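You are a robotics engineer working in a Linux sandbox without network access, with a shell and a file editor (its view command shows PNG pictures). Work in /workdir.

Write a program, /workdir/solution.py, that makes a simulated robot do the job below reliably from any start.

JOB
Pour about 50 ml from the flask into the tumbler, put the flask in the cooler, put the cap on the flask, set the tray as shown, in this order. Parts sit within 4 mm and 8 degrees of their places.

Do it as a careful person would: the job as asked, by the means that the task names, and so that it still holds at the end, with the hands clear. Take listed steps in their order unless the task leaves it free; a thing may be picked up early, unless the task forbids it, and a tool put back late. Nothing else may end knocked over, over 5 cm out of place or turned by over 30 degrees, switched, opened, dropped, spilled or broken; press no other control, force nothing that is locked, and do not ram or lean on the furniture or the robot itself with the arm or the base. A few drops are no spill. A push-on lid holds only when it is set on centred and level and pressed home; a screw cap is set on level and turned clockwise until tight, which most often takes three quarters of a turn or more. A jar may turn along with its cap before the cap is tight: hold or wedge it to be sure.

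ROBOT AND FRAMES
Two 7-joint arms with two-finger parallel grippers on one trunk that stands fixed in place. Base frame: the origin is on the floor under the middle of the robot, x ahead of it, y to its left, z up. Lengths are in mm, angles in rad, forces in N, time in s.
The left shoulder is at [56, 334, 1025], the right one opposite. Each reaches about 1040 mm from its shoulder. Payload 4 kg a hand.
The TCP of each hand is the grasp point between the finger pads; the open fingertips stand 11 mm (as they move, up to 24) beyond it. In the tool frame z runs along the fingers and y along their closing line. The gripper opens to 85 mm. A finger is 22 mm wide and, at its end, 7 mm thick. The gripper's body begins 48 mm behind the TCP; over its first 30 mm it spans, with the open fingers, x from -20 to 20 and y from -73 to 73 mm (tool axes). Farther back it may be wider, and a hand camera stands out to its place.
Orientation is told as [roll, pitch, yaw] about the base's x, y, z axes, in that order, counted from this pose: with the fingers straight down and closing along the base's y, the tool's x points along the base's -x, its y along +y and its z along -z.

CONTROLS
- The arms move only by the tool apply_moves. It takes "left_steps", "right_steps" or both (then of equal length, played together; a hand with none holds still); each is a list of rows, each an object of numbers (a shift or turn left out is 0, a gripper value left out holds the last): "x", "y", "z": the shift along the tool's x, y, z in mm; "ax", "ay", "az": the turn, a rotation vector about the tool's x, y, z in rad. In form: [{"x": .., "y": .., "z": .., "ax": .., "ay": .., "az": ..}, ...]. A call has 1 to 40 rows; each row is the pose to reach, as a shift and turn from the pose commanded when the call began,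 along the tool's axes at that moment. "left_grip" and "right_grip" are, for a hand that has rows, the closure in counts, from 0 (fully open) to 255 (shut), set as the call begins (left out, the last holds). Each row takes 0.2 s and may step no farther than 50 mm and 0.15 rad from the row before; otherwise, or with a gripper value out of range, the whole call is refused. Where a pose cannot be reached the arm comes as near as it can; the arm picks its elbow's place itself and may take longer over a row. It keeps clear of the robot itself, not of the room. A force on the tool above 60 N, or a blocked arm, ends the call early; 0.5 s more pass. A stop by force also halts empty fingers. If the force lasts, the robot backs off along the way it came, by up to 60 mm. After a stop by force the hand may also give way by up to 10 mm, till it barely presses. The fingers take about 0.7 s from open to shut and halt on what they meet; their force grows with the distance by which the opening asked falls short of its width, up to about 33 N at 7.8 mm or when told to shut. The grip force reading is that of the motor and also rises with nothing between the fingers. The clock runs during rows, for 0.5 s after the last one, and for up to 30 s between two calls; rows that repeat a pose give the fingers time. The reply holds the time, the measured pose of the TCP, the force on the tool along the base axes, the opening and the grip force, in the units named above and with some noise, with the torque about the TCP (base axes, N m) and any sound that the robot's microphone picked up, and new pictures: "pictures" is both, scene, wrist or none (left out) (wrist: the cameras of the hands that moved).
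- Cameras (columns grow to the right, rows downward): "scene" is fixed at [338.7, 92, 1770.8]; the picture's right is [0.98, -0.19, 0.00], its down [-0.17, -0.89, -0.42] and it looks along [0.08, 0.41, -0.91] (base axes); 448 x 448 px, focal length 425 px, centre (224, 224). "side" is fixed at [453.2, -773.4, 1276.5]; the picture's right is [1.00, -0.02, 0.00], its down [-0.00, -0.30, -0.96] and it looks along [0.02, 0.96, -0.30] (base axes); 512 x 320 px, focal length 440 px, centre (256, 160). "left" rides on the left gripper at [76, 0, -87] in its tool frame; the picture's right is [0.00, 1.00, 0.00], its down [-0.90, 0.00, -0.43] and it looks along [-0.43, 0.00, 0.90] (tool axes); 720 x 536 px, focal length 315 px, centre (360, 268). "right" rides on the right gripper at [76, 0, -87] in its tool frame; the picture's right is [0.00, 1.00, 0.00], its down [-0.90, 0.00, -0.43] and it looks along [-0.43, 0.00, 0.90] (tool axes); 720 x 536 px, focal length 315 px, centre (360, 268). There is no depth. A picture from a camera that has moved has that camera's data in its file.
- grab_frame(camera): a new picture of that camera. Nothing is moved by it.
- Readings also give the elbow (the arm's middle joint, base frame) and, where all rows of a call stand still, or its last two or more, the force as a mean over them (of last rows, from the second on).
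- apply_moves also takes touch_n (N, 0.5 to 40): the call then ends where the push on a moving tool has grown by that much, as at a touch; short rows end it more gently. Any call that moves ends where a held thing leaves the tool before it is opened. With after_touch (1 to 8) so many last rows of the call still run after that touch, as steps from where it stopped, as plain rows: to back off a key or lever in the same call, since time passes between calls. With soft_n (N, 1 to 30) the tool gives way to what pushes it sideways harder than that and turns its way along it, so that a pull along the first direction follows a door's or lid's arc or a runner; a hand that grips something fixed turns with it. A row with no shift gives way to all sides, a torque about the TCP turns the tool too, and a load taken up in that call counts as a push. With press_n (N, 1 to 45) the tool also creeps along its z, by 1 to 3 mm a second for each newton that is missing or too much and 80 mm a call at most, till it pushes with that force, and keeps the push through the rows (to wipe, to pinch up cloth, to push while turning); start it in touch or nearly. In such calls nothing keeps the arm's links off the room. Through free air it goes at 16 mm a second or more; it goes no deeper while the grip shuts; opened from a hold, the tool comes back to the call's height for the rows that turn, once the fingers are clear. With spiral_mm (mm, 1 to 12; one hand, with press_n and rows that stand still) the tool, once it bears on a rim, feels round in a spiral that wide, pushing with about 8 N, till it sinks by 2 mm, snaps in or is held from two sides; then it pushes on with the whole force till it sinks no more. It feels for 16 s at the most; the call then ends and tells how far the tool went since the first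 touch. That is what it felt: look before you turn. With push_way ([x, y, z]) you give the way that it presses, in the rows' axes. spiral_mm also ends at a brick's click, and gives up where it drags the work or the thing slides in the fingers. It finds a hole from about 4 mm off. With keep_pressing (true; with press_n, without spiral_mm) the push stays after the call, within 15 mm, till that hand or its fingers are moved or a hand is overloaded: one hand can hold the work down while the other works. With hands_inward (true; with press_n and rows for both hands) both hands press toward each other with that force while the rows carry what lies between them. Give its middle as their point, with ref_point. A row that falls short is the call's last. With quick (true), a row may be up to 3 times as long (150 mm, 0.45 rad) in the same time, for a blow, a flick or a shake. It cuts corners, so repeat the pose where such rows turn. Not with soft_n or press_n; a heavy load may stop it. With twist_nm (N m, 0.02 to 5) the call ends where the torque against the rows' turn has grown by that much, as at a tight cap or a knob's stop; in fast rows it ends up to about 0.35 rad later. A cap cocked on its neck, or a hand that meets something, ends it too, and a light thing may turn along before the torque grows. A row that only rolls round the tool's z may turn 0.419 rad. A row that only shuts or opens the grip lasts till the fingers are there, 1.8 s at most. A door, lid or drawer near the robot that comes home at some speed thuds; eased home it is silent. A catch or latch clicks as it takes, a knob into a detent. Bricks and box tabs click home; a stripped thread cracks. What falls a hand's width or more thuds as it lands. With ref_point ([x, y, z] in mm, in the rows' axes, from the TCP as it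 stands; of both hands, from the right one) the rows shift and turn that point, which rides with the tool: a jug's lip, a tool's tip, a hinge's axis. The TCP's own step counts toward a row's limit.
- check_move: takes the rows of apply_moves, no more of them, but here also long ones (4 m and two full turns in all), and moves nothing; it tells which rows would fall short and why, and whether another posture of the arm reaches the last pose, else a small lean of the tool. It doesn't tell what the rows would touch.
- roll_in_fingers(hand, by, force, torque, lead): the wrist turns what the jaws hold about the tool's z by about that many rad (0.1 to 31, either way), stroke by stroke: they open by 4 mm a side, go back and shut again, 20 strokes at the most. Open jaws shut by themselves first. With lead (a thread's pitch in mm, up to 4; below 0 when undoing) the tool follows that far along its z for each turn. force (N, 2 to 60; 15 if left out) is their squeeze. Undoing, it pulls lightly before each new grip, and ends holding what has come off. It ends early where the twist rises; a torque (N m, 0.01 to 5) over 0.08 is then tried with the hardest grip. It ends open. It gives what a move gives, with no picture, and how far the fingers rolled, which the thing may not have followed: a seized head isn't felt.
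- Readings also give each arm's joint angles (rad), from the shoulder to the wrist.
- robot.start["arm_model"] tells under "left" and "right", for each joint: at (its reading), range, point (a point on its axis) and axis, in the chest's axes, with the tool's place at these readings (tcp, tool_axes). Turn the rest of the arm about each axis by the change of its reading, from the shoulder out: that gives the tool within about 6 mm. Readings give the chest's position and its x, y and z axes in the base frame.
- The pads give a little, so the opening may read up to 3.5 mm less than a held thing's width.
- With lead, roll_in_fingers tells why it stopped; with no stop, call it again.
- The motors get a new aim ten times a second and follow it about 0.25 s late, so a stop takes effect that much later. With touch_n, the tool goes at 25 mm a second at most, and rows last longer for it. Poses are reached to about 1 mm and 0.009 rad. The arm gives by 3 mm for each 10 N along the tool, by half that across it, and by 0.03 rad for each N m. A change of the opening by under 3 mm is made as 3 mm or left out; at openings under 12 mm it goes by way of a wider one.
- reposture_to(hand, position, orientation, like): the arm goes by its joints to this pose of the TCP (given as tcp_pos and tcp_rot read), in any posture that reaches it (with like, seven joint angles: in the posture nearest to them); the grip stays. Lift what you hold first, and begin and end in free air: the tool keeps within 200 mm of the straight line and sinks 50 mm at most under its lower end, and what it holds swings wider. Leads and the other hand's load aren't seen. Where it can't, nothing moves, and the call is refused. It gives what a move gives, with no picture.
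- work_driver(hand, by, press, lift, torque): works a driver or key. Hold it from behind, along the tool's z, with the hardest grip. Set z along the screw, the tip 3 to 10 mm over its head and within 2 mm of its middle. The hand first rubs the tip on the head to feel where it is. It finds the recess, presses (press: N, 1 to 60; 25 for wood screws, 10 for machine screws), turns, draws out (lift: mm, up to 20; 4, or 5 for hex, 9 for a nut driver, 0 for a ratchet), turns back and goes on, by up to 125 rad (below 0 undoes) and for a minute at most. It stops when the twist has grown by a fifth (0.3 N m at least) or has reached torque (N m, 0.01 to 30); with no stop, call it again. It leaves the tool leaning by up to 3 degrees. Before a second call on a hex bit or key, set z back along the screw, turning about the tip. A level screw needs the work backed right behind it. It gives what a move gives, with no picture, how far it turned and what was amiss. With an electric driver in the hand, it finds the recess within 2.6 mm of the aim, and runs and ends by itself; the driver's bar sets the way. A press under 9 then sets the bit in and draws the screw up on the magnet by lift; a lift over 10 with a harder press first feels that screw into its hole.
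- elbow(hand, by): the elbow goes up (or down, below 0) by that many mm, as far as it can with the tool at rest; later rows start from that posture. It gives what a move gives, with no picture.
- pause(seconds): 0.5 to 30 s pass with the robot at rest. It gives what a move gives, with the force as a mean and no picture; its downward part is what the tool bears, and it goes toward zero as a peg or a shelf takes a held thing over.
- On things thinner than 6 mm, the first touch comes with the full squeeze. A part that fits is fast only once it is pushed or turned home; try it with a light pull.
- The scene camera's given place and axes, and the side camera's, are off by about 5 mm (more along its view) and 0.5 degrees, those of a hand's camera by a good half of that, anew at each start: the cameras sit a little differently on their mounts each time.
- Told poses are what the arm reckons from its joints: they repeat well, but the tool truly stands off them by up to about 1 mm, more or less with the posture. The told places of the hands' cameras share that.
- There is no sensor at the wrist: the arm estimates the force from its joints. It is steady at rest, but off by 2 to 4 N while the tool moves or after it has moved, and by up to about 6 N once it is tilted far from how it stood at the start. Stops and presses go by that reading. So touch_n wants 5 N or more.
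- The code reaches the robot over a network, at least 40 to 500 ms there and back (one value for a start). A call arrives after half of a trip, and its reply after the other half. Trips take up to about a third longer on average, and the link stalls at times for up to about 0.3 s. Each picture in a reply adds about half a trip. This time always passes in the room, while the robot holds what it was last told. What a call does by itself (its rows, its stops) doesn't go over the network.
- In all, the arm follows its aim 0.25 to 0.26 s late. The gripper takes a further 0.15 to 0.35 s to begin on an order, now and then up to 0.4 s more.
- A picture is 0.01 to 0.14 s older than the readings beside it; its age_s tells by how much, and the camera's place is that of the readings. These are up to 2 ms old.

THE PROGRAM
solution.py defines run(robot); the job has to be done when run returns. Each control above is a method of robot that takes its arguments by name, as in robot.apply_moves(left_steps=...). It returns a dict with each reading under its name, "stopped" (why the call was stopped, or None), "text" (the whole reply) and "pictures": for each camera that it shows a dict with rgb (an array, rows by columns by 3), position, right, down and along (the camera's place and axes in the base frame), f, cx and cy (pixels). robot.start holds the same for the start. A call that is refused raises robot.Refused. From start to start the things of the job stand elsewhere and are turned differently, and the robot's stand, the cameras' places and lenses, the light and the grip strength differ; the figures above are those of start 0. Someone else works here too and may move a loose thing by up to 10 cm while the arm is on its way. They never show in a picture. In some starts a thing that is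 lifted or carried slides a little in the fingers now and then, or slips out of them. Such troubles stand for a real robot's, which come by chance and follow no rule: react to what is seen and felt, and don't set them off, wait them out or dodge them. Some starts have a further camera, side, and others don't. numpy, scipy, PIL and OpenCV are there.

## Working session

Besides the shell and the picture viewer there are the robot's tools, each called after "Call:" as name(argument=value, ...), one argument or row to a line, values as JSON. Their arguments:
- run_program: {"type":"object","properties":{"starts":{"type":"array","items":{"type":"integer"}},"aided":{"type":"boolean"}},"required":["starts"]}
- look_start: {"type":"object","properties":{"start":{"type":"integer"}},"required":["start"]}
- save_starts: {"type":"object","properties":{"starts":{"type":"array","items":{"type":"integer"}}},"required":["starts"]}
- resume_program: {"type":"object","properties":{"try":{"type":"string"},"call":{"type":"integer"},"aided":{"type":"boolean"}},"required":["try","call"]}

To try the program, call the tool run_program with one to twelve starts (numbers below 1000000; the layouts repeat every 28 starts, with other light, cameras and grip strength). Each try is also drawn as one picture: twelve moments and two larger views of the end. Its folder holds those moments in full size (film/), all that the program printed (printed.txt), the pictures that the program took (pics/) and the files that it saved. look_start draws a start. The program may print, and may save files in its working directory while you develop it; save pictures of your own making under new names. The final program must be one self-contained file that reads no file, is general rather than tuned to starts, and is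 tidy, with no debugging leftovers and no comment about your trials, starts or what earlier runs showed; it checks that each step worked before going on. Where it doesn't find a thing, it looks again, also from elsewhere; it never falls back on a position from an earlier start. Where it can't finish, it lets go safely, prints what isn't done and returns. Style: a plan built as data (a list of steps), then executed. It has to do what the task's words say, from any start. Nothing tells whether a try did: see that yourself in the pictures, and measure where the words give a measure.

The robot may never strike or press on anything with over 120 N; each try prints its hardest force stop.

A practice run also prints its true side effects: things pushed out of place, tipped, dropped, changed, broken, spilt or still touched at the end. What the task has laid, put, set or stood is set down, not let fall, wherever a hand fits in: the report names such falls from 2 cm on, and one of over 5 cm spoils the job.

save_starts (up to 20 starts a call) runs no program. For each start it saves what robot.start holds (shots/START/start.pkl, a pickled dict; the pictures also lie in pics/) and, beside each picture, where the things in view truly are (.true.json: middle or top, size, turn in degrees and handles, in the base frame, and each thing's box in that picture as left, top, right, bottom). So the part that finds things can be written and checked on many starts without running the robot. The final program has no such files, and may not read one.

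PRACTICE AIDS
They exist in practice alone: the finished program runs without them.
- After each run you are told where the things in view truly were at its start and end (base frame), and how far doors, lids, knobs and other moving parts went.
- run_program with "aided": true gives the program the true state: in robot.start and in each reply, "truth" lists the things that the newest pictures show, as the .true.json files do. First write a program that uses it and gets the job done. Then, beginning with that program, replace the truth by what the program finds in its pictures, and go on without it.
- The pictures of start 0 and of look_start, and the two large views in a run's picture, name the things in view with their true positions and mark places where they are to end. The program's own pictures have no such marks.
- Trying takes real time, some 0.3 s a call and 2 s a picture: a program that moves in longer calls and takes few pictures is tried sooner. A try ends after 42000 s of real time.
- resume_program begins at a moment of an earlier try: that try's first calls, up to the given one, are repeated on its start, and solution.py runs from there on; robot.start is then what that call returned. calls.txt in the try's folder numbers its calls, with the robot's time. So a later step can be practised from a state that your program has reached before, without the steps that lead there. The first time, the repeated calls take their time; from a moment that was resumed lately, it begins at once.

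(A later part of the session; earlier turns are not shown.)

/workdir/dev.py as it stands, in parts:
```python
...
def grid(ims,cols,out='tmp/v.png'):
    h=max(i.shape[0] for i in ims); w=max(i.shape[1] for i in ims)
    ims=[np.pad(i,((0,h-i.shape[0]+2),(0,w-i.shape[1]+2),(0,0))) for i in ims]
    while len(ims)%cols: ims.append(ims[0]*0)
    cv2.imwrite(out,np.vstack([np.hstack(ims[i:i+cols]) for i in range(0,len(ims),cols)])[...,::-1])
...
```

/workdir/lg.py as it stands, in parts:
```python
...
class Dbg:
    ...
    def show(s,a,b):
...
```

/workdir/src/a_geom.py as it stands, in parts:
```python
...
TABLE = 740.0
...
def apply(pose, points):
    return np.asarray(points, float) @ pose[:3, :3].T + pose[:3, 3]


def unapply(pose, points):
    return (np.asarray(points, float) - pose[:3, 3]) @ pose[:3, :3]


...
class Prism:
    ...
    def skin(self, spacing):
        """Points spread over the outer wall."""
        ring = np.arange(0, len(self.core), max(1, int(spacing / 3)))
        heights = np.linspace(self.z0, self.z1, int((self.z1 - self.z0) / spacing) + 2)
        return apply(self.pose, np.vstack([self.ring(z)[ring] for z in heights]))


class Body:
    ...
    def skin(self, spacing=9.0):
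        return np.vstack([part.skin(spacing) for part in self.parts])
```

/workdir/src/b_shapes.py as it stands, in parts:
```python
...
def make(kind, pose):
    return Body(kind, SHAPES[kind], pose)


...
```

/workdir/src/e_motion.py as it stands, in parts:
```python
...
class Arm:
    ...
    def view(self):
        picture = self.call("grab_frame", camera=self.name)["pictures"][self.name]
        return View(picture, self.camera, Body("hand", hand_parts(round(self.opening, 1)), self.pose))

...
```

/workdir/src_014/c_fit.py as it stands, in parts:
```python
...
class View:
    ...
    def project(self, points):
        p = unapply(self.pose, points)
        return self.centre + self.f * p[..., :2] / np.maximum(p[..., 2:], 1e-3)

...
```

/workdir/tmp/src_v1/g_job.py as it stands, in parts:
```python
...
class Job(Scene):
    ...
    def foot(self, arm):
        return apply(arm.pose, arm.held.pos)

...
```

Call:
run_program(
  starts=[52,60,69,31,35,5],
  aided=true,
)

```text
start 52: the program ran to its end; ended at 2096 s after 895 calls; force stops 0; side effects: none; picture: runs/015_start52/film.png
truly, at the start (base frame, mm): flask middle [143.0, -615.0, 809.0], turned -40.0 degrees; tumbler middle [398.0, -805.0, 774.0], turned 139.0 degrees; cooler top [479.0, -528.0, 748.0], turned 54.0 degrees; bamboo drinks tray middle [478.0, -463.0, 760.0], turned -126.0 degrees; wooden saucer middle [591.0, -224.0, 748.0], turned -41.0 degrees; wooden saucer middle [655.0, -336.0, 748.0], turned -158.0 degrees; blue tea cup middle [793.0, -435.0, 774.0], turned -166.0 degrees; drink stirrer middle [686.0, -207.0, 799.0], turned -123.0 degrees; drink stirrer middle [726.0, -233.0, 799.0], turned -123.0 degrees; smoked plum pot middle [323.0, -629.0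, 758.0], turned -102.0 degrees; toothpick pot middle [127.0, -712.0, 769.0], turned -163.0 degrees; wooden pot lid middle [277.0, -739.0, 755.0], turned -62.0 degrees; carrying handle middle [728.0, -187.0, 833.0], turned -123.0 degrees; cap middle [247.0, -582.0, 748.0], turned -60.0 degrees; leaflet middle [614.0, -657.0, 873.0], turned -136.0 degrees
truly, at the end (base frame, mm): flask middle [480.0, -527.0, 817.0], turned -35.0 degrees; tumbler middle [205.0, -680.0, 774.0], turned -161.0 degrees; cooler top [479.0, -528.0, 748.0], turned 54.0 degrees; bamboo drinks tray middle [478.0, -463.0, 760.0], turned -126.0 degrees; wooden saucer middle [591.0, -223.0, 748.0], turned -41.0 degrees; wooden saucer middle [656.0, -336.0, 748.0], turned -161.0 degrees; blue tea cup middle [793.0, -435.0, 774.0], turned -166.0 degrees; drink stirrer middle [519.0, -446.0, 802.0], turned 26.0 degrees; drink stirrer middle [480.0, -418.0, 802.0], turned -43.0 degrees; smoked plum pot middle [387.0, -520.0, 766.0], turned -87.0 degrees; toothpick pot middle [439.0, -655.0, 754.0], turned -67.0 degrees; wooden pot lid middle [389.0, -520.0, 797.0], turned 10.0 degrees; carrying handle middle [540.0, -375.0, 774.0], turned 54.0 degrees; leaflet middle [614.0, -657.0, 873.0], turned -136.0 degrees; cap middle [428.0, -552.0, 756.0], turned -38.0 degrees
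call last):
  File "solution.py", line 1587, in <lambda>
    return self.holder() or self.take(step.kind, lambda body, arm, held: self.plan_seating(arm, held, step, body)[0])
                                                                         ~~~~~~~~~~~~~~~~~^^^^^^^^^^^^^^^^^^^^^^^
  File "solution.py", line 1453, in plan_seating
    place = self.place(step)
  File "solution.py", line 1535, in place
    base = {"tray": self.tray, "table": self.table, **self.seated}[step.on]
           ~~~~~~~~~~~~~~~~~~~~~~~~~~~~~~~~~~~~~~~~~~~~~~~~~~~~~~~^^^^^^^^^
KeyError: 'far saucer'
FAILED tumbler on the near saucer KeyError('near saucer') 235
Traceback (most recent call last):
  File "solution.py", line 1587, in <lambda>
    return self.holder() or self.take(step.kind, lambda body, arm, held: self.plan_seating(arm, held, step, body)[0])
                                                                         ~~~~~~~~~~~~~~~~~^^^^^^^^^^^^^^^^^^^^^^^
  File "solution.py", line 1453, in plan_seating
    place = self.place(step)
  File "solution.py", line 1535, in place
    base = {"tray": self.tray, "table": self.table, **self.seated}[step.on]
           ~~~~~~~~~~~~~~~~~~~~~~~~~~~~~~~~~~~~~~~~~~~~~~~~~~~~~~~^^^^^^^^^
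KeyError: 'near saucer'
lid on the pot: the hand did not arrive (drop 269); trying again
fallen lid [ 281.1 -746.4  763.7] tilt 37
fallen lid [ 280.4 -746.8  761.9] tilt 38
pressed 45 '' 4.8
toothpick pot: the hand did not arrive (drop 435); trying again
fallen picks [ 536.8 -625.6  807.7] tilt 8
toothpick pot: no hand can get at the picks; trying again
toothpick pot: no hand can get at the picks; trying again
toothpick pot: no hand can get at the picks; trying again
FAILED toothpick pot Trouble('no hand can get at the picks') 455
far stirrer: the hand did not arrive (drop 472); trying again
fallen stirrer [ 587.5 -295.1  746.4] tilt 89
near stirrer: the hand did not arrive (drop 549); trying again
fallen stirrer [ 632.7 -299.8  745.5] tilt 88
handle: the hand did not arrive (drop 606); trying again
fallen handle [ 549.5 -380.7  783.4] tilt 111
handle: the handle is not to be seen; trying again
fallen handle [ 644.6 -276.7  787.1] tilt 108
handle: the handle is not to be seen; trying again
fallen handle [ 577.8 -322.7  829.4] tilt 113
handle: no hand can get at the handle; trying again
FAILED handle Trouble('no hand can get at the handle') 889
juice int 61 | flask in  13 0.9 | plum pot 21 0.4 | lid on th 163 2.9 | far stirr 55 0.5 | near stir 77 1.2

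start 60: the program ran to its end; ended at 3399 s after 1382 calls; force stops 0; side effects: none; picture: runs/015_start60/film.png
truly, at the start (base frame, mm): flask middle [574.0, -392.0, 809.0], turned 175.0 degrees; tumbler middle [562.0, -265.0, 774.0], turned 22.0 degrees; cooler top [713.0, -99.0, 748.0], turned 100.0 degrees; bamboo drinks tray middle [665.0, -54.0, 760.0], turned -80.0 degrees; wooden saucer middle [588.0, 168.0, 748.0], turned 85.0 degrees; wooden saucer middle [731.0, 156.0, 748.0], turned -106.0 degrees; blue tea cup middle [823.0, 258.0, 774.0], turned 129.0 degrees; drink stirrer middle [603.0, 262.0, 799.0], turned -81.0 degrees; drink stirrer middle [650.0, 269.0, 799.0], turned -81.0 degrees; smoked plum pot middle [684.0, -323.0, 758.0], turned -123.0 degrees; toothpick pot middle [705.0, -437.0, 769.0], turned 134.0 degrees; wooden pot lid middle [856.0, -370.0, 755.0], turned 69.0 degrees; carrying handle middle [620.0, 305.0, 833.0], turned -81.0 degrees; drilled block middle [623.0, 287.0, 756.0], turned 9.0 degrees
truly, at the end (base frame, mm): flask middle [712.0, -97.0, 817.0], turned -169.0 degrees; tumbler middle [562.0, -265.0, 774.0], turned 22.0 degrees; cooler top [713.0, -99.0, 748.0], turned 100.0 degrees; bamboo drinks tray middle [665.0, -54.0, 760.0], turned -80.0 degrees; wooden saucer middle [588.0, 168.0, 748.0], turned 85.0 degrees; wooden saucer middle [720.0, 137.0, 748.0], turned -104.0 degrees; blue tea cup middle [823.0, 258.0, 774.0], turned 129.0 degrees; drink stirrer middle [682.0, -14.0, 802.0], turned -54.0 degrees; drink stirrer middle [637.0, -24.0, 802.0], turned 134.0 degrees; smoked plum pot middle [643.0, -159.0, 766.0], turned -53.0 degrees; toothpick pot middle [705.0, -420.0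, 769.0], turned 129.0 degrees; wooden pot lid middle [867.0, -365.0, 755.0], turned 73.0 degrees; carrying handle middle [620.0, 305.0, 833.0], turned -82.0 degrees; scrubbing brush middle [465.0, -570.0, 779.0], turned -90.0 degrees; folded blue t-shirt middle [485.0, 536.0, 770.0], turned -89.0 degrees; handle divider middle [610.0, -545.0, 809.0], turned -90.0 degrees
~~~~~~~~~~~~~~~~~~~~~~~~~~~~~~~~~~~^^^^^^^^^
KeyError: 'far saucer'
FAILED tumbler on the near saucer KeyError('near saucer') 442
Traceback (most recent call last):
  File "solution.py", line 1587, in <lambda>
    return self.holder() or self.take(step.kind, lambda body, arm, held: self.plan_seating(arm, held, step, body)[0])
                                                                         ~~~~~~~~~~~~~~~~~^^^^^^^^^^^^^^^^^^^^^^^
  File "solution.py", line 1453, in plan_seating
    place = self.place(step)
  File "solution.py", line 1535, in place
    base = {"tray": self.tray, "table": self.table, **self.seated}[step.on]
           ~~~~~~~~~~~~~~~~~~~~~~~~~~~~~~~~~~~~~~~~~~~~~~~~~~~~~~~^^^^^^^^^
KeyError: 'near saucer'
lid on the pot: the hand did not arrive (drop 476); trying again
fallen lid [ 859.2 -368.5  766.6] tilt 38
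fallen lid [ 865.5 -366.1  746.7] tilt 171
lid on the pot: no hand can get at the lid; trying again
lid on the pot: no hand can get at the lid; trying again
lid on the pot: no hand can get at the lid; trying again
FAILED lid on the pot Trouble('no hand can get at the lid') 520
toothpick pot: the hand did not arrive (drop 537); trying again
fallen picks [ 865.  -231.1  887.8] tilt 19
fallen picks [835.4  11.6 832.2] tilt 94
toothpick pot: no hand can get at the picks; trying again
toothpick pot: no hand can get at the picks; trying again
toothpick pot: no hand can get at the picks; trying again
FAILED toothpick pot Trouble('no hand can get at the picks') 582
far stirrer: the hand did not arrive (drop 600); trying again
fallen stirrer [620.2 150.  744.7] tilt 86
far stirrer: the stirrer does not sit in its place; trying again
near stirrer: the hand did not arrive (drop 685); trying again
fallen stirrer [649.2 -65.5 756. ] tilt 85
near stirrer: the stirrer could not be grasped; trying again
fallen stirrer [655.8 -71.6 755.3] tilt 87
near stirrer: the stirrer could not be grasped; trying again
near stirrer: the stirrer could not be grasped; trying again
handle: the hand did not arrive (drop 928); trying again
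handle: the handle is not to be seen; trying again
fallen handle [763.5 110.1 847.8] tilt 114
handle: the handle is not to be seen; trying again
fallen handle [768.1 116.  843.7] tilt 114
handle: the handle is not to be seen; trying again
fallen handle [763.2 111.5 849.9] tilt 113
FAILED handle Trouble('the handle is not to be seen') 1379
juice int 41 | flask in  13 1.5 | plum pot 21 0.9 | far stirr 82 0.8 | near stir 242 1.6

start 69: the program ran to its end; ended at 1597 s after 697 calls; force stops 1, the hardest at 101 N; side effects: none; picture: runs/015_start69/film.png
truly, at the start (base frame, mm): flask middle [564.0, -266.0, 809.0], turned 148.0 degrees; tumbler middle [534.0, -386.0, 774.0], turned -80.0 degrees; cooler top [670.0, -84.0, 748.0], turned 87.0 degrees; bamboo drinks tray middle [633.0, -30.0, 760.0], turned -93.0 degrees; wooden saucer middle [678.0, 168.0, 748.0], turned 0.0 degrees; wooden saucer middle [784.0, 262.0, 748.0], turned -168.0 degrees; blue tea cup middle [650.0, 369.0, 774.0], turned -64.0 degrees; drink stirrer middle [540.0, 246.0, 799.0], turned -92.0 degrees; drink stirrer middle [588.0, 244.0, 799.0], turned -92.0 degrees; smoked plum pot middle [646.0, -393.0, 758.0], turned -175.0 degrees; toothpick pot middle [660.0, -327.0, 769.0], turned -49.0 degrees; wooden pot lid middle [675.0, -235.0, 755.0], turned -64.0 degrees; carrying handle middle [566.0, 285.0, 833.0], turned -92.0 degrees
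truly, at the end (base frame, mm): flask middle [670.0, -84.0, 817.0], turned 176.0 degrees; tumbler middle [534.0, -386.0, 774.0], turned -80.0 degrees; cooler top [670.0, -83.0, 748.0], turned 87.0 degrees; bamboo drinks tray middle [633.0, -29.0, 760.0], turned -93.0 degrees; wooden saucer middle [680.0, 66.0, 756.0], turned 17.0 degrees; wooden saucer middle [784.0, 262.0, 748.0], turned -168.0 degrees; blue tea cup middle [650.0, 369.0, 774.0], turned -64.0 degrees; drink stirrer middle [540.0, 246.0, 799.0], turned -102.0 degrees; drink stirrer middle [657.0, 7.0, 802.0], turned -75.0 degrees; smoked plum pot middle [589.0, -125.0, 766.0], turned -147.0 degrees; toothpick pot middle [660.0, -327.0, 769.0], turned -49.0 degrees; wooden pot lid middle [584.0, -105.0, 799.0], turned -162.0 degrees; carrying handle middle [633.0, -29.0, 836.0], turned 86.0 degrees; handle divider middle [560.0, -545.0, 809.0], turned -90.0 degrees; scrubbing brush middle [415.0, -570.0, 779.0], turned -90.0 degrees; folded blue t-shirt middle [435.0, 536.0, 770.0], turned -89.0 degrees
: self.plan_seating(arm, held, step, body)[0])
                                                                         ~~~~~~~~~~~~~~~~~^^^^^^^^^^^^^^^^^^^^^^^
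  File "solution.py", line 1453, in plan_seating
    place = self.place(step)
  File "solution.py", line 1535, in place
    base = {"tray": self.tray, "table": self.table, **self.seated}[step.on]
           ~~~~~~~~~~~~~~~~~~~~~~~~~~~~~~~~~~~~~~~~~~~~~~~~~~~~~~~^^^^^^^^^
KeyError: 'far saucer'
FAILED tumbler on the near saucer KeyError('near saucer') 216
Traceback (most recent call last):
  File "solution.py", line 1587, in <lambda>
    return self.holder() or self.take(step.kind, lambda body, arm, held: self.plan_seating(arm, held, step, body)[0])
                                                                         ~~~~~~~~~~~~~~~~~^^^^^^^^^^^^^^^^^^^^^^^
  File "solution.py", line 1453, in plan_seating
    place = self.place(step)
  File "solution.py", line 1535, in place
    base = {"tray": self.tray, "table": self.table, **self.seated}[step.on]
           ~~~~~~~~~~~~~~~~~~~~~~~~~~~~~~~~~~~~~~~~~~~~~~~~~~~~~~~^^^^^^^^^
KeyError: 'near saucer'
lid on the pot: the hand did not arrive (drop 250); trying again
fallen lid [ 702.1 -236.7  755.6] tilt 132
fallen lid [ 702.5 -233.2  763.7] tilt 109
pressed 45 '' 3.8
lid on the pot: the lid does not sit in its place; trying again
lid on the pot: the lid could not be grasped; trying again
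lid on the pot: the lid could not be grasped; trying again
FAILED lid on the pot Trouble('the lid could not be grasped') 460
toothpick pot: no hand can get at the picks; trying again
toothpick pot: no hand can get at the picks; trying again
toothpick pot: no hand can get at the picks; trying again
toothpick pot: no hand can get at the picks; trying again
FAILED toothpick pot Trouble('no hand can get at the picks') 464
far stirrer: the hand did not arrive (drop 478); trying again
fallen stirrer [668.8  69.7 770.2] tilt 87
near stirrer: the hand did not arrive (drop 550); trying again
fallen stirrer [537.5 251.7 823.7] tilt 9
near stirrer: no hand can get at the stirrer; trying again
near stirrer: no hand can get at the stirrer; trying again
near stirrer: no hand can get at the stirrer; trying again
FAILED near stirrer Trouble('no hand can get at the stirrer') 582
handle: the hand did not arrive (drop 596); trying again
fallen handle [585.8  72.1 758.9] tilt 91
pressed 25 'snap' 0.3
juice int 48 | flask in  12 0.4 | plum pot 21 0.3 | far stirr 64 2.5 | handle 110 0.2

start 31: the program ran to its end; ended at 2230 s after 980 calls; force stops 0; side effects: none; picture: runs/015_start31/film.png
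truly, at the start (base frame, mm): flask middle [617.0, -476.0, 809.0], turned -7.0 degrees; tumbler middle [582.0, -298.0, 774.0], turned -170.0 degrees; cooler top [694.0, -131.0, 748.0], turned 99.0 degrees; bamboo drinks tray middle [647.0, -86.0, 760.0], turned -81.0 degrees; wooden saucer middle [588.0, 129.0, 748.0], turned -98.0 degrees; wooden saucer middle [674.0, 129.0, 748.0], turned 91.0 degrees; blue tea cup middle [876.0, 193.0, 774.0], turned 66.0 degrees; drink stirrer middle [642.0, 208.0, 799.0], turned -88.0 degrees; drink stirrer middle [690.0, 210.0, 799.0], turned -88.0 degrees; smoked plum pot middle [642.0, -385.0, 758.0], turned 129.0 degrees; toothpick pot middle [699.0, -286.0, 769.0], turned 66.0 degrees; wooden pot lid middle [821.0, -423.0, 755.0], turned 101.0 degrees; carrying handle middle [665.0, 249.0, 833.0], turned -88.0 degrees; folded blue t-shirt middle [485.0, 486.0, 770.0], turned -89.0 degrees; folded white t-shirt middle [491.0, 492.0, 750.0], turned -91.0 degrees; pink t-shirt middle [495.0, 757.0, 770.0], its own corners (two of the hem, then the upper outer ends) [[441.0, 741.0, 741.0], [453.0, 803.0, 741.0], [477.0, 853.0, 741.0], [539.0, 740.0, 741.0]], the middle of its top edge [483.0, 808.0, 773.0], 21% lying open
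truly, at the end (base frame, mm): flask middle [700.0, -128.0, 818.0], turned 8.0 degrees; tumbler middle [582.0, -298.0, 774.0], turned -170.0 degrees; cooler top [694.0, -131.0, 748.0], turned 99.0 degrees; bamboo drinks tray middle [647.0, -86.0, 760.0], turned -81.0 degrees; wooden saucer middle [588.0, 129.0, 748.0], turned -93.0 degrees; wooden saucer middle [672.0, 16.0, 756.0], turned 26.0 degrees; blue tea cup middle [671.0, 15.0, 794.0], turned 100.0 degrees; drink stirrer middle [663.0, -44.0, 802.0], turned -89.0 degrees; drink stirrer middle [617.0, -53.0, 802.0], turned 11.0 degrees; smoked plum pot middle [623.0, -190.0, 766.0], turned -162.0 degrees; toothpick pot middle [712.0, -193.0, 777.0], turned 22.0 degrees; wooden pot lid middle [703.0, -296.0, 755.0], turned 39.0 degrees; carrying handle middle [599.0, -82.0, 816.0], turned 60.0 degrees; scrubbing brush middle [465.0, -620.0, 779.0], turned -90.0 degrees; folded blue t-shirt middle [485.0, 486.0, 770.0], turned -89.0 degrees; handle divider middle [610.0, -595.0, 809.0], turned -90.0 degrees
.7] tilt 179
cap on the flask: no hand can get at the cap; trying again
cap on the flask: no hand can get at the cap; trying again
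cap on the flask: no hand can get at the cap; trying again
FAILED cap on the flask Trouble('no hand can get at the cap') 123
far saucer: the hand did not arrive (drop 141); trying again
fallen saucer [672.8 130.5 749.1] tilt 6
near saucer: the hand did not arrive (drop 194); trying again
fallen saucer [588.6 128.4 748.4] tilt 176
near saucer: no hand can get at the saucer; trying again
near saucer: no hand can get at the saucer; trying again
near saucer: no hand can get at the saucer; trying again
FAILED near saucer Trouble('no hand can get at the saucer') 214
FAILED tumbler on the near saucer KeyError('near saucer') 241
Traceback (most recent call last):
  File "solution.py", line 1587, in <lambda>
    return self.holder() or self.take(step.kind, lambda body, arm, held: self.plan_seating(arm, held, step, body)[0])
                                                                         ~~~~~~~~~~~~~~~~~^^^^^^^^^^^^^^^^^^^^^^^
  File "solution.py", line 1453, in plan_seating
    place = self.place(step)
  File "solution.py", line 1535, in place
    base = {"tray": self.tray, "table": self.table, **self.seated}[step.on]
           ~~~~~~~~~~~~~~~~~~~~~~~~~~~~~~~~~~~~~~~~~~~~~~~~~~~~~~~^^^^^^^^^
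KeyError: 'near saucer'
lid on the pot: the hand did not arrive (drop 281); trying again
fallen lid [586.4 130.2 757.4] tilt 140
lid on the pot: no hand can get at the lid; trying again
lid on the pot: no hand can get at the lid; trying again
lid on the pot: no hand can get at the lid; trying again
FAILED lid on the pot Trouble('no hand can get at the lid') 357
toothpick pot: the picks could not be grasped; trying again
toothpick pot: the hand did not arrive (drop 406); trying again
fallen picks [ 758.1 -253.3  754. ] tilt 91
far stirrer: the hand did not arrive (drop 465); trying again
fallen stirrer [602.3  75.7 761.4] tilt 90
near stirrer: the hand did not arrive (drop 522); trying again
fallen stirrer [706.4 144.4 743.1] tilt 87
handle: the hand did not arrive (drop 589); trying again
handle: the handle is not to be seen; trying again
handle: the handle is not to be seen; trying again
handle: the handle is not to be seen; trying again
FAILED handle Trouble('the handle is not to be seen') 977
juice int 36 | flask in  12 1.3 | far sauce 53 1.0 | cup on th 21 1.6 | plum pot 21 0.6 | toothpick 89 0.5 | far stirr 59 1.3 | near stir 56 1.7

start 35: the program ran to its end; ended at 3191 s after 1560 calls; force stops 0; side effects: none; picture: runs/015_start35/film.png
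truly, at the start (base frame, mm): flask middle [723.0, -352.0, 809.0], turned 142.0 degrees; tumbler middle [602.0, -445.0, 774.0], turned -164.0 degrees; cooler top [701.0, -87.0, 748.0], turned 90.0 degrees; bamboo drinks tray middle [661.0, -35.0, 760.0], turned -90.0 degrees; wooden saucer middle [559.0, 175.0, 748.0], turned -96.0 degrees; wooden saucer middle [672.0, 179.0, 748.0], turned -95.0 degrees; blue tea cup middle [803.0, 257.0, 774.0], turned -143.0 degrees; drink stirrer middle [621.0, 299.0, 799.0], turned -95.0 degrees; drink stirrer middle [669.0, 294.0, 799.0], turned -95.0 degrees; smoked plum pot middle [721.0, -443.0, 758.0], turned -80.0 degrees; toothpick pot middle [643.0, -346.0, 769.0], turned -101.0 degrees; wooden pot lid middle [685.0, -236.0, 755.0], turned -131.0 degrees; carrying handle middle [649.0, 336.0, 833.0], turned -95.0 degrees; handle divider middle [610.0, -545.0, 809.0], turned -90.0 degrees; cap middle [581.0, -257.0, 748.0], turned -12.0 degrees; scrubbing brush middle [465.0, -570.0, 779.0], turned -90.0 degrees
truly, at the end (base frame, mm): flask middle [698.0, -85.0, 817.0], turned -178.0 degrees; tumbler middle [603.0, -445.0, 774.0], turned -164.0 degrees; cooler top [701.0, -86.0, 748.0], turned 90.0 degrees; bamboo drinks tray middle [661.0, -34.0, 760.0], turned -90.0 degrees; wooden saucer middle [620.0, 65.0, 756.0], turned -126.0 degrees; wooden saucer middle [702.0, 64.0, 756.0], turned -126.0 degrees; blue tea cup middle [702.0, 66.0, 794.0], turned -173.0 degrees; drink stirrer middle [636.0, 3.0, 802.0], turned -150.0 degrees; drink stirrer middle [668.0, 294.0, 799.0], turned -140.0 degrees; smoked plum pot middle [621.0, -133.0, 766.0], turned -8.0 degrees; toothpick pot middle [784.0, -311.0, 754.0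], turned -10.0 degrees; wooden pot lid middle [621.0, -133.0, 793.0], turned -138.0 degrees; carrying handle middle [666.0, -145.0, 793.0], turned 99.0 degrees; folded blue t-shirt middle [485.0, 536.0, 770.0], turned -89.0 degrees; folded white t-shirt middle [491.0, 542.0, 750.0], turned -91.0 degrees; cap middle [587.0, -254.0, 748.0], turned -29.0 degrees
ucer: no hand can get at the saucer; trying again
FAILED near saucer Trouble('no hand can get at the saucer') 716
FAILED tumbler on the near saucer KeyError('near saucer') 741
Traceback (most recent call last):
  File "solution.py", line 1587, in <lambda>
    return self.holder() or self.take(step.kind, lambda body, arm, held: self.plan_seating(arm, held, step, body)[0])
                                                                         ~~~~~~~~~~~~~~~~~^^^^^^^^^^^^^^^^^^^^^^^
  File "solution.py", line 1453, in plan_seating
    place = self.place(step)
  File "solution.py", line 1535, in place
    base = {"tray": self.tray, "table": self.table, **self.seated}[step.on]
           ~~~~~~~~~~~~~~~~~~~~~~~~~~~~~~~~~~~~~~~~~~~~~~~~~~~~~~~^^^^^^^^^
KeyError: 'near saucer'
lid on the pot: the hand did not arrive (drop 784); trying again
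fallen lid [ 658.2 -288.8  760. ] tilt 123
lid on the pot: there is no clear way for the hand; trying again
fallen lid [ 665.  -296.5  763.6] tilt 106
fallen lid [ 659.9 -288.5  755. ] tilt 0
pressed 15 'snap' -1.6
toothpick pot: the hand did not arrive (drop 903); trying again
fallen picks [ 695.9 -207.8  753.4] tilt 95
toothpick pot: no hand can get at the picks; trying again
toothpick pot: no hand can get at the picks; trying again
toothpick pot: no hand can get at the picks; trying again
FAILED toothpick pot Trouble('no hand can get at the picks') 924
far stirrer: the hand did not arrive (drop 942); trying again
far stirrer: the stirrer is not to be seen; trying again
far stirrer: the stirrer does not sit in its place; trying again
fallen stirrer [686.8  -2.6 810.8] tilt 10
near stirrer: the stirrer could not be grasped; trying again
near stirrer: the stirrer could not be grasped; trying again
fallen stirrer [686.7   5.9 804.3] tilt 3
near stirrer: the hand did not arrive (drop 1312); trying again
fallen stirrer [589.5 -19.7 760.3] tilt 90
handle: the hand did not arrive (drop 1377); trying again
fallen handle [ 709.9 -141.5  835.7] tilt 99
fallen handle [647.1 -61.  827.9] tilt 95
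fallen handle [ 671.7 -110.9  788.4] tilt 104
handle: there is no free place to look from; trying again
handle: the handle cannot be brought to its place; trying again
handle: there is no free place to look from; trying again
FAILED handle Trouble('the handle cannot be brought to its place') 1545
juice int 82 | flask in  13 0.3 | far sauce 56 0.7 | cup on th 21 0.9 | plum pot 21 0.7 | lid on th 125 1.9 | far stirr 164 1.1 | near stir 267 0.3

start 5: the program ran to its end; ended at 4585 s after 1566 calls; force stops 0; side effects: none; picture: runs/015_start5/film.png
truly, at the start (base frame, mm): flask middle [456.0, -455.0, 809.0], turned 178.0 degrees; tumbler middle [506.0, -358.0, 774.0], turned 174.0 degrees; cooler top [610.0, -147.0, 748.0], turned 90.0 degrees; bamboo drinks tray middle [570.0, -95.0, 760.0], turned -90.0 degrees; wooden saucer middle [415.0, 32.0, 748.0], turned -75.0 degrees; wooden saucer middle [534.0, 112.0, 748.0], turned 112.0 degrees; blue tea cup middle [623.0, 111.0, 774.0], turned 163.0 degrees; drink stirrer middle [558.0, 234.0, 799.0], turned -85.0 degrees; drink stirrer middle [606.0, 238.0, 799.0], turned -85.0 degrees; smoked plum pot middle [591.0, -366.0, 758.0], turned 175.0 degrees; toothpick pot middle [445.0, -62.0, 769.0], turned -11.0 degrees; wooden pot lid middle [595.0, -469.0, 755.0], turned 29.0 degrees; carrying handle middle [579.0, 276.0, 833.0], turned -85.0 degrees; drilled block middle [580.0, 258.0, 756.0], turned 5.0 degrees; cap middle [432.0, -238.0, 748.0], turned 160.0 degrees
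truly, at the end (base frame, mm): flask middle [616.0, -159.0, 820.0], turned -91.0 degrees; tumbler middle [506.0, -358.0, 774.0], turned 174.0 degrees; cooler top [610.0, -147.0, 748.0], turned 90.0 degrees; bamboo drinks tray middle [570.0, -95.0, 760.0], turned -90.0 degrees; wooden saucer middle [553.0, 15.0, 761.0], turned -75.0 degrees; wooden saucer middle [511.0, 99.0, 748.0], turned 109.0 degrees; blue tea cup middle [623.0, 111.0, 774.0], turned 163.0 degrees; drink stirrer middle [669.0, -212.0, 745.0], turned -180.0 degrees; drink stirrer middle [606.0, 238.0, 799.0], turned -85.0 degrees; smoked plum pot middle [530.0, -195.0, 766.0], turned -129.0 degrees; toothpick pot middle [529.0, -136.0, 777.0], turned 43.0 degrees; wooden pot lid middle [530.0, -195.0, 793.0], turned 64.0 degrees; carrying handle middle [573.0, -57.0, 791.0], turned -68.0 degrees; handle divider middle [510.0, -595.0, 809.0], turned -90.0 degrees; folded blue t-shirt middle [385.0, 486.0, 770.0], turned -89.0 degrees; scrubbing brush middle [365.0, -620.0, 779.0], turned -90.0 degrees
File "solution.py", line 1535, in place
    base = {"tray": self.tray, "table": self.table, **self.seated}[step.on]
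           ~~~~~~~~~~~~~~~~~~~~~~~~~~~~~~~~~~~~~~~~~~~~~~~~~~~~~~~^^^^^^^^^
KeyError: 'near saucer'
lid on the pot: the hand did not arrive (drop 341); trying again
fallen lid [ 585.4 -445.6  759.7] tilt 18
fallen lid [ 583.4 -443.7  755. ] tilt 0
pressed 15 'snap' -1.5
toothpick pot: the hand did not arrive (drop 429); trying again
fallen picks [ 714.6 -125.7  798. ] tilt 17
toothpick pot: no hand can get at the picks; trying again
toothpick pot: no hand can get at the picks; trying again
toothpick pot: no hand can get at the picks; trying again
FAILED toothpick pot Trouble('no hand can get at the picks') 449
far stirrer: the hand did not arrive (drop 467); trying again
fallen stirrer [ 668.6 -211.9  745.4] tilt 88
far stirrer: no hand can get at the stirrer; trying again
far stirrer: no hand can get at the stirrer; trying again
far stirrer: no hand can get at the stirrer; trying again
FAILED far stirrer Trouble('no hand can get at the stirrer') 489
near stirrer: no hand can get at the stirrer; trying again
near stirrer: no hand can get at the stirrer; trying again
near stirrer: no hand can get at the stirrer; trying again
near stirrer: no hand can get at the stirrer; trying again
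FAILED near stirrer Trouble('no hand can get at the stirrer') 494
handle: the hand did not arrive (drop 507); trying again
fallen handle [485.4  36.5 826.4] tilt 115
fallen handle [631.1 -33.3 825.7] tilt 93
fallen handle [636.7 -24.3 821.6] tilt 94
fallen handle [558.5  51.9 834.9] tilt 104
fallen handle [491.1   1.6 812.8] tilt 98
handle: the handle is not to be seen; trying again
fallen handle [582.6  37.9 857.6] tilt 118
fallen handle [554.5 -59.  807.6] tilt 98
fallen handle [495.2 -11.2 814.2] tilt 96
fallen handle [493.6  35.9 822.2] tilt 103
fallen handle [632.2  -7.  837.4] tilt 106
handle: the handle could not be grasped; trying again
fallen handle [519.6  80.3 832.7] tilt 110
fallen handle [555.4  55.  832. ] tilt 105
fallen handle [624.9  13.  837.6] tilt 110
fallen handle [ 522.2 -107.5  821.6] tilt 90
handle: the handle could not be grasped; trying again
fallen handle [619.5  19.1 840.3] tilt 115
fallen handle [506.9  52.1 828.6] tilt 118
fallen handle [506.3 -25.6 806.8] tilt 91
fallen handle [610.  -25.9 828.8] tilt 115
FAILED handle Trouble('the handle could not be grasped') 1561
juice int 40 | flask in  13 1.9 | plum pot 21 0.2 | lid on th 88 1.4
```

```bash
cd /workdir && cat > dr.py <<'E'
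"""collect the groups of three views taken after drops, with truth"""
from lg import *
NAME={'cap':'cap','saucer':'wooden saucer','lid':'wooden pot lid','picks':'toothpick pot','stirrer':'drink stirrer','handle':'carrying handle','pot':'smoked plum pot','cup':'blue tea cup'}
def events(run):
    D=Dbg(run); out=[]
    for i,v in enumerate(D.views[:-1]):
        w=D.views[i+1]
        if v['held'] and not w['held'] and 'look_round' in w['by']:
            kind=v['held'][0]; j=i+1
            while j<len(D.views) and 'look_round' in D.views[j]['by'] and j<i+7: j+=1
            known=[apply(p,(0,0,make(k,p).skin()[:,2].max()/2)) for k,p in w['things'] if k==kind]; T=None
            for k in range(i+1,j):
                for t in D.log[D.views[k]['n']]['truth'] or ():
                    if t['name']==NAME.get(kind) and all(np.linalg.norm(t['centre']-q)>8 for q in known): T=t
            e=D.log[w['n']]; hand=[x for x in D.log[:w['n']] if 'recover' in x['by']][-1] if any('recover' in x['by'] for x in D.log[:w['n']]) else e
            lost=[x for x in D.log[v['n']:w['n']] if x['control']=='apply_moves' and x['open']<1][0]
            out.append(dict(run=run,kind=kind,views=list(range(i+1,j)),truth=T,lost=lost['pose'],held=v['held'][1]))
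    return D,out
if __name__=='__main__':
    for run in sys.argv[1:]:
        D,E=events(run)
        for e in E:
            T=e['truth']; foot=apply(e['lost'],e['held'][:3,3]); tray=D.views[e['views'][0]]['things'][0][1]
            print(run[4:],e['kind'],e['views'][0],len(e['views']),'from %.0f'%(foot[2]-TABLE),T and (T['centre'],'tilt',T['tilt'],'off %.0f'%np.linalg.norm((T['centre']-foot)[:2]),'tray',unapply(tray,T['centre'])[:2].round().tolist()))
E
python3 dr.py 015_start{52,60,69,31,35,5}
```

```text
start52 cap 27 6 from 168 ([410.0, -564.0, 759.0], 'tilt', 8, 'off 12', 'tray', [122.0, 4.0])
start52 saucer 53 6 from 135 ([656.0, -336.0, 748.0], 'tilt', 0, 'off 1', 'tray', [-208.0, 67.0])
start52 lid 69 6 from 65 ([276.0, -740.0, 755.0], 'tilt', 0, 'off 29', 'tray', [343.0, 1.0])
start52 picks 121 6 from 114 ([439.0, -655.0, 754.0], 'tilt', 90, 'off 68', 'tray', [178.0, 82.0])
start52 stirrer 130 6 from 127 ([588.0, -296.0, 745.0], 'tilt', 88, 'off 129', 'tray', [-199.0, -9.0])
start52 stirrer 146 6 from 126 ([632.0, -301.0, 745.0], 'tilt', 88, 'off 33', 'tray', [-221.0, 29.0])
start52 handle 162 6 from 61 ([540.0, -375.0, 774.0], 'tilt', 107, 'off 100', 'tray', [-109.0, -3.0])
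start60 cap 24 6 from 168 ([520.0, -515.0, 748.0], 'tilt', 180, 'off 65', 'tray', [428.0, -221.0])
start60 saucer 79 6 from 71 ([720.0, 137.0, 748.0], 'tilt', 0, 'off 37', 'tray', [-179.0, 89.0])
start60 lid 95 6 from 66 ([867.0, -365.0, 755.0], 'tilt', 0, 'off 20', 'tray', [340.0, 145.0])
start60 picks 111 6 from 114 ([705.0, -420.0, 769.0], 'tilt', 0, 'off 38', 'tray', [366.0, -24.0])
start60 stirrer 127 6 from 127 ([620.0, 150.0, 745.0], 'tilt', 88, 'off 34', 'tray', [-210.0, -8.0])
start60 stirrer 150 6 from 130 ([648.0, -65.0, 753.0], 'tilt', 88, 'off 58', 'tray', [7.0, -18.0])
start60 handle 209 6 from 113 ([620.0, 305.0, 833.0], 'tilt', 0, 'off 56', 'tray', [-362.0, 21.0])
start69 cap 25 6 from 167 ([695.0, -136.0, 768.0], 'tilt', 77, 'off 32', 'tray', [102.0, 68.0])
start69 saucer 38 6 from 72 ([680.0, 66.0, 756.0], 'tilt', 0, 'off 1', 'tray', [-99.0, 41.0])
start69 lid 61 6 from 66 ([693.0, -236.0, 755.0], 'tilt', 0, 'off 18', 'tray', [203.0, 72.0])
start69 stirrer 103 6 from 127 ([670.0, 69.0, 769.0], 'tilt', 87, 'off 72', 'tray', [-100.0, 32.0])
start69 stirrer 121 6 from 128 ([540.0, 246.0, 799.0], 'tilt', 1, 'off 23', 'tray', [-270.0, -108.0])
start69 handle 133 6 from 112 ([588.0, 72.0, 757.0], 'tilt', 90, 'off 185', 'tray', [-99.0, -50.0])
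start31 cap 23 6 from 138 ([760.0, -349.0, 748.0], 'tilt', 0, 'off 19', 'tray', [277.0, 71.0])
start31 saucer 32 6 from 71 ([672.0, 131.0, 748.0], 'tilt', 0, 'off 5', 'tray', [-210.0, 56.0])
start31 saucer 48 6 from 73 ([588.0, 129.0, 748.0], 'tilt', 0, 'off 25', 'tray', [-222.0, -27.0])
start31 lid 71 6 from 88 ([730.0, -294.0, 770.0], 'tilt', 74, 'off 93', 'tray', [218.0, 50.0])
start31 picks 105 6 from 114 ([758.0, -253.0, 754.0], 'tilt', 90, 'off 76', 'tray', [182.0, 84.0])
start31 stirrer 121 6 from 126 ([601.0, 74.0, 760.0], 'tilt', 89, 'off 55', 'tray', [-165.0, -22.0])
start31 stirrer 137 6 from 127 ([706.0, 144.0, 745.0], 'tilt', 88, 'off 47', 'tray', [-218.0, 92.0])
start31 handle 153 6 from 113 ([599.0, -82.0, 816.0], 'tilt', 121, 'off 73', 'tray', [-10.0, -48.0])
start35 cap 30 6 from 167 ([588.0, -247.0, 748.0], 'tilt', 0, 'off 18', 'tray', [213.0, -73.0])
start35 saucer 191 6 from 72 ([673.0, 174.0, 748.0], 'tilt', 0, 'off 34', 'tray', [-208.0, 12.0])
start35 saucer 207 6 from 64 ([620.0, 64.0, 756.0], 'tilt', 0, 'off 1', 'tray', [-99.0, -41.0])
start35 lid 239 6 from 66 ([660.0, -289.0, 755.0], 'tilt', 0, 'off 17', 'tray', [255.0, -1.0])
start35 picks 269 6 from 83 ([696.0, -226.0, 754.0], 'tilt', 90, 'off 49', 'tray', [192.0, 34.0])
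start35 stirrer 278 6 from 118 ([669.0, 294.0, 799.0], 'tilt', 1, 'off 0', 'tray', [-328.0, 8.0])
start35 stirrer 377 6 from 177 ([669.0, 294.0, 799.0], 'tilt', 1, 'off 288', 'tray', [-328.0, 9.0])
start35 handle 393 6 from 114 ([670.0, -113.0, 794.0], 'tilt', 107, 'off 80', 'tray', [79.0, 9.0])
start5 cap 24 6 from 167 ([457.0, -270.0, 748.0], 'tilt', 180, 'off 63', 'tray', [175.0, -113.0])
start5 saucer 63 6 from 74 ([553.0, 16.0, 761.0], 'tilt', 0, 'off 49', 'tray', [-111.0, -17.0])
start5 lid 88 6 from 91 ([584.0, -443.0, 755.0], 'tilt', 0, 'off 57', 'tray', [348.0, 14.0])
start5 picks 111 6 from 194 ([529.0, -135.0, 777.0], 'tilt', 0, 'off 16', 'tray', [40.0, -40.0])
start5 stirrer 120 6 from 129 ([669.0, -212.0, 745.0], 'tilt', 88, 'off 173', 'tray', [117.0, 99.0])
start5 handle 129 6 from 113 ([573.0, -57.0, 791.0], 'tilt', 66, 'off 37', 'tray', [-38.0, 4.0])
```

```bash
cd /workdir && cat > dv.py <<'E'
from dr import *
ALL=[]
for s in (52,60,69,31,35,5):
    D,E=events(f'015_start{s}')
    ALL+=[(D,e) for e in E]
def crop(v,p,mm,px=230):
    c=v.project(np.array(p,float)); w=int(mm*v.f/np.linalg.norm(v.eye-p))
    return cv2.resize(cv2.getRectSubPix(enh(v.rgb),(w,w),tuple(map(float,c)))[::-1,::-1],(px,px),interpolation=cv2.INTER_CUBIC)
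if __name__=='__main__':
    ims=[]
    for D,e in ALL:
        if e['kind'] in sys.argv[2:]:
            for i in e['views'][:3]:
                im=crop(D.view(i),e['truth']['centre'],float(sys.argv[1])); cv2.putText(im,e['run'][9:],(3,14),0,.5,(255,255,0),1); ims.append(im)
    grid(ims,6)
E
python3 dv.py 110 cap picks
```

```text
(no output)
```

View /workdir/tmp/v.png

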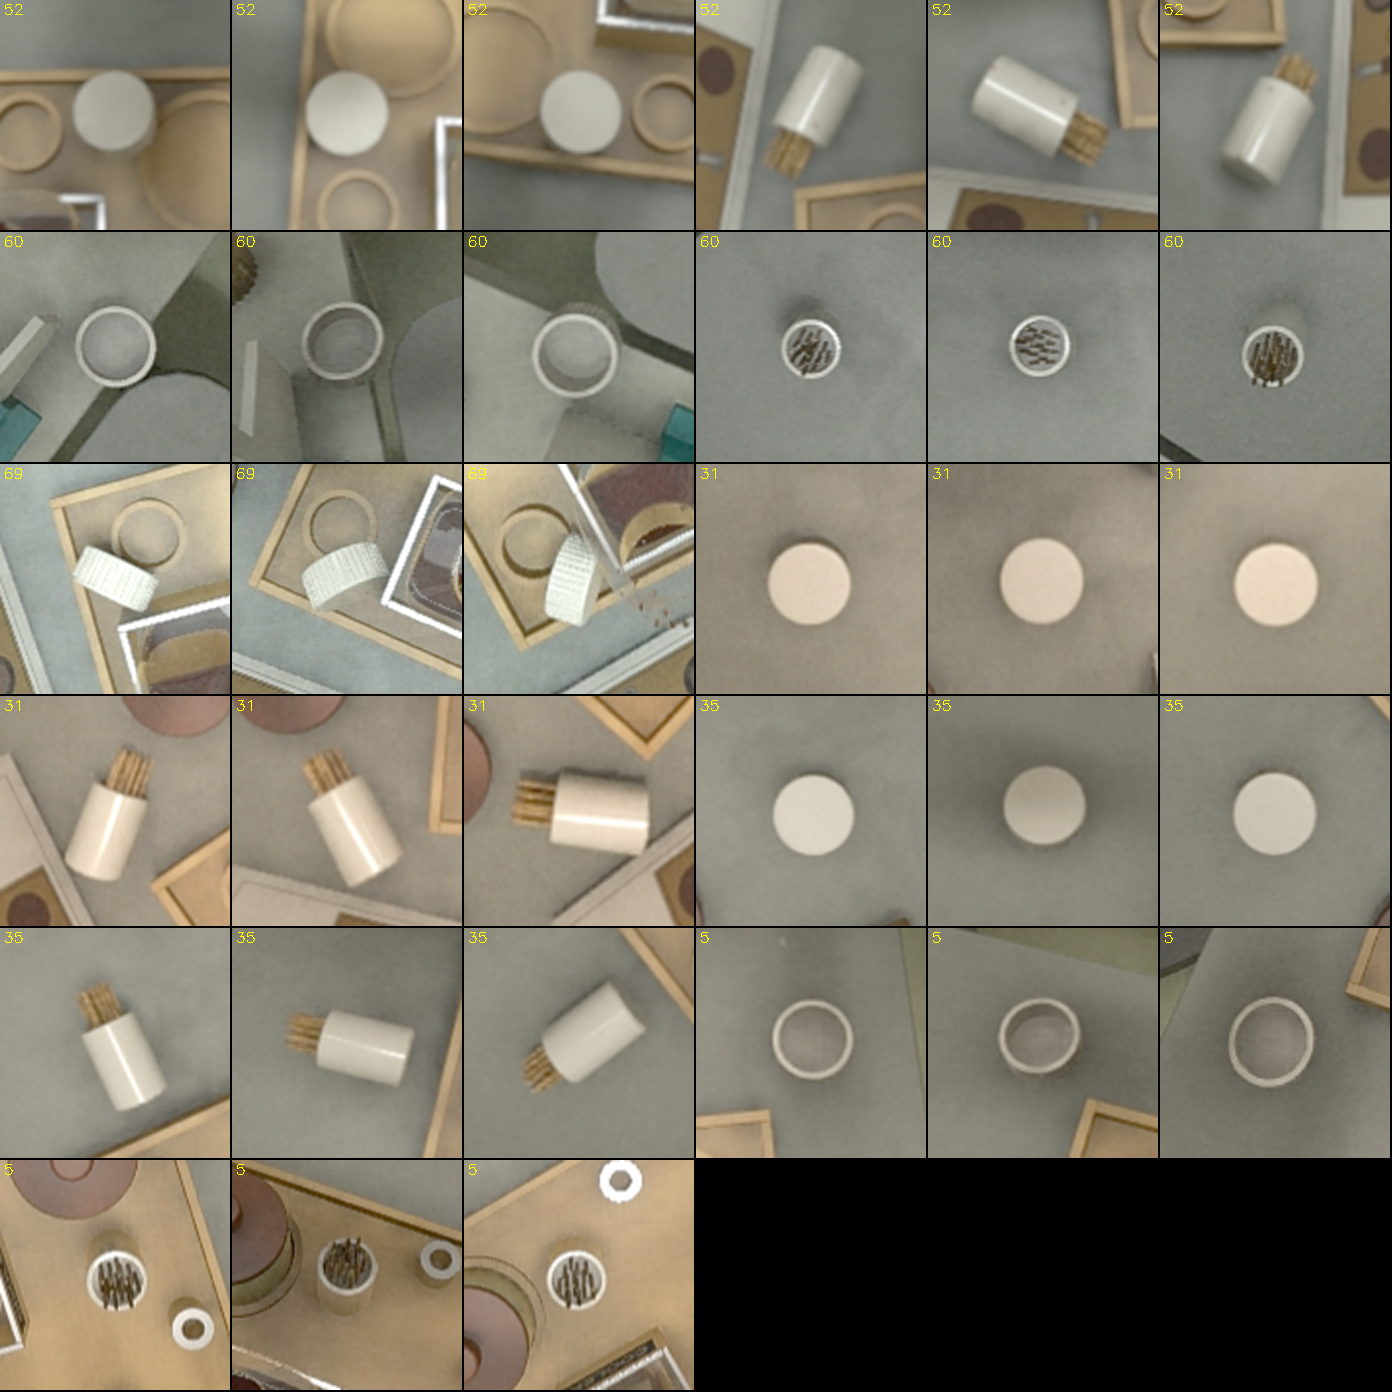

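```bash
cd /workdir && python3 - <<'E'
from dv import *
ims=[]
for D,e in ALL:
    if e['kind']=='handle':
        for i in e['views'][:3:2]:
            im=crop(D.view(i),e['truth']['centre'],330,330); cv2.putText(im,e['run'][9:],(3,14),0,.5,(255,255,0),1); ims.append(im)
grid(ims,4)
E
python3 - <<'E' | cut -c1-200
from lg import *
D=Dbg('015_start69')
for e in D.log:
    if 'force' in str(e['extra'].get('stopped')) and 'as much' not in str(e['extra'].get('stopped')): D.show(e['n']-4,e['n']+1)
E
```

```text
362 r press/move  {'touch_n': 6} [ 588.3 -125.9  852.8] w0.0 F[0.1, 1.8, 0.0] {'stopped': "stopped in row 4 (right hand): the force on the tool changed by as much as was asked; the commanded pose now 
363 r put/press  {'press_n': 15, 'push_way': [-0.004999979166692708, -0.001999973666735683, 0.9999855000517083]} [ 590.  -125.1  852.2] w0.0 F[-0.3, 1.2, 14.8] 
364 r put/press  {'press_n': 25, 'push_way': [-0.009999833334166666, -2.554055994255254e-19, 0.9999500004166654]} [ 591.9 -125.8  851.7] w0.0 F[-0.9, -0.2, 26.1] 
365 r put/press  {'press_n': 35, 'push_way': [-0.01899885685396732, 1.0041168146708351e-19, 0.9998195054299763]} [ 594.1 -125.8  850.8] w0.0 F[-1.4, -1.5, 34.4] 
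366 r put/press  {'press_n': 45, 'push_way': [-0.025997070765676544, -1.262688423136653e-19, 0.9996620190402377]} [ 595.4 -126.1  837.1] w0.0 F[-0.5, 0.0, -0.3] {'stopped': 'stopped in row 8 (right ha
```

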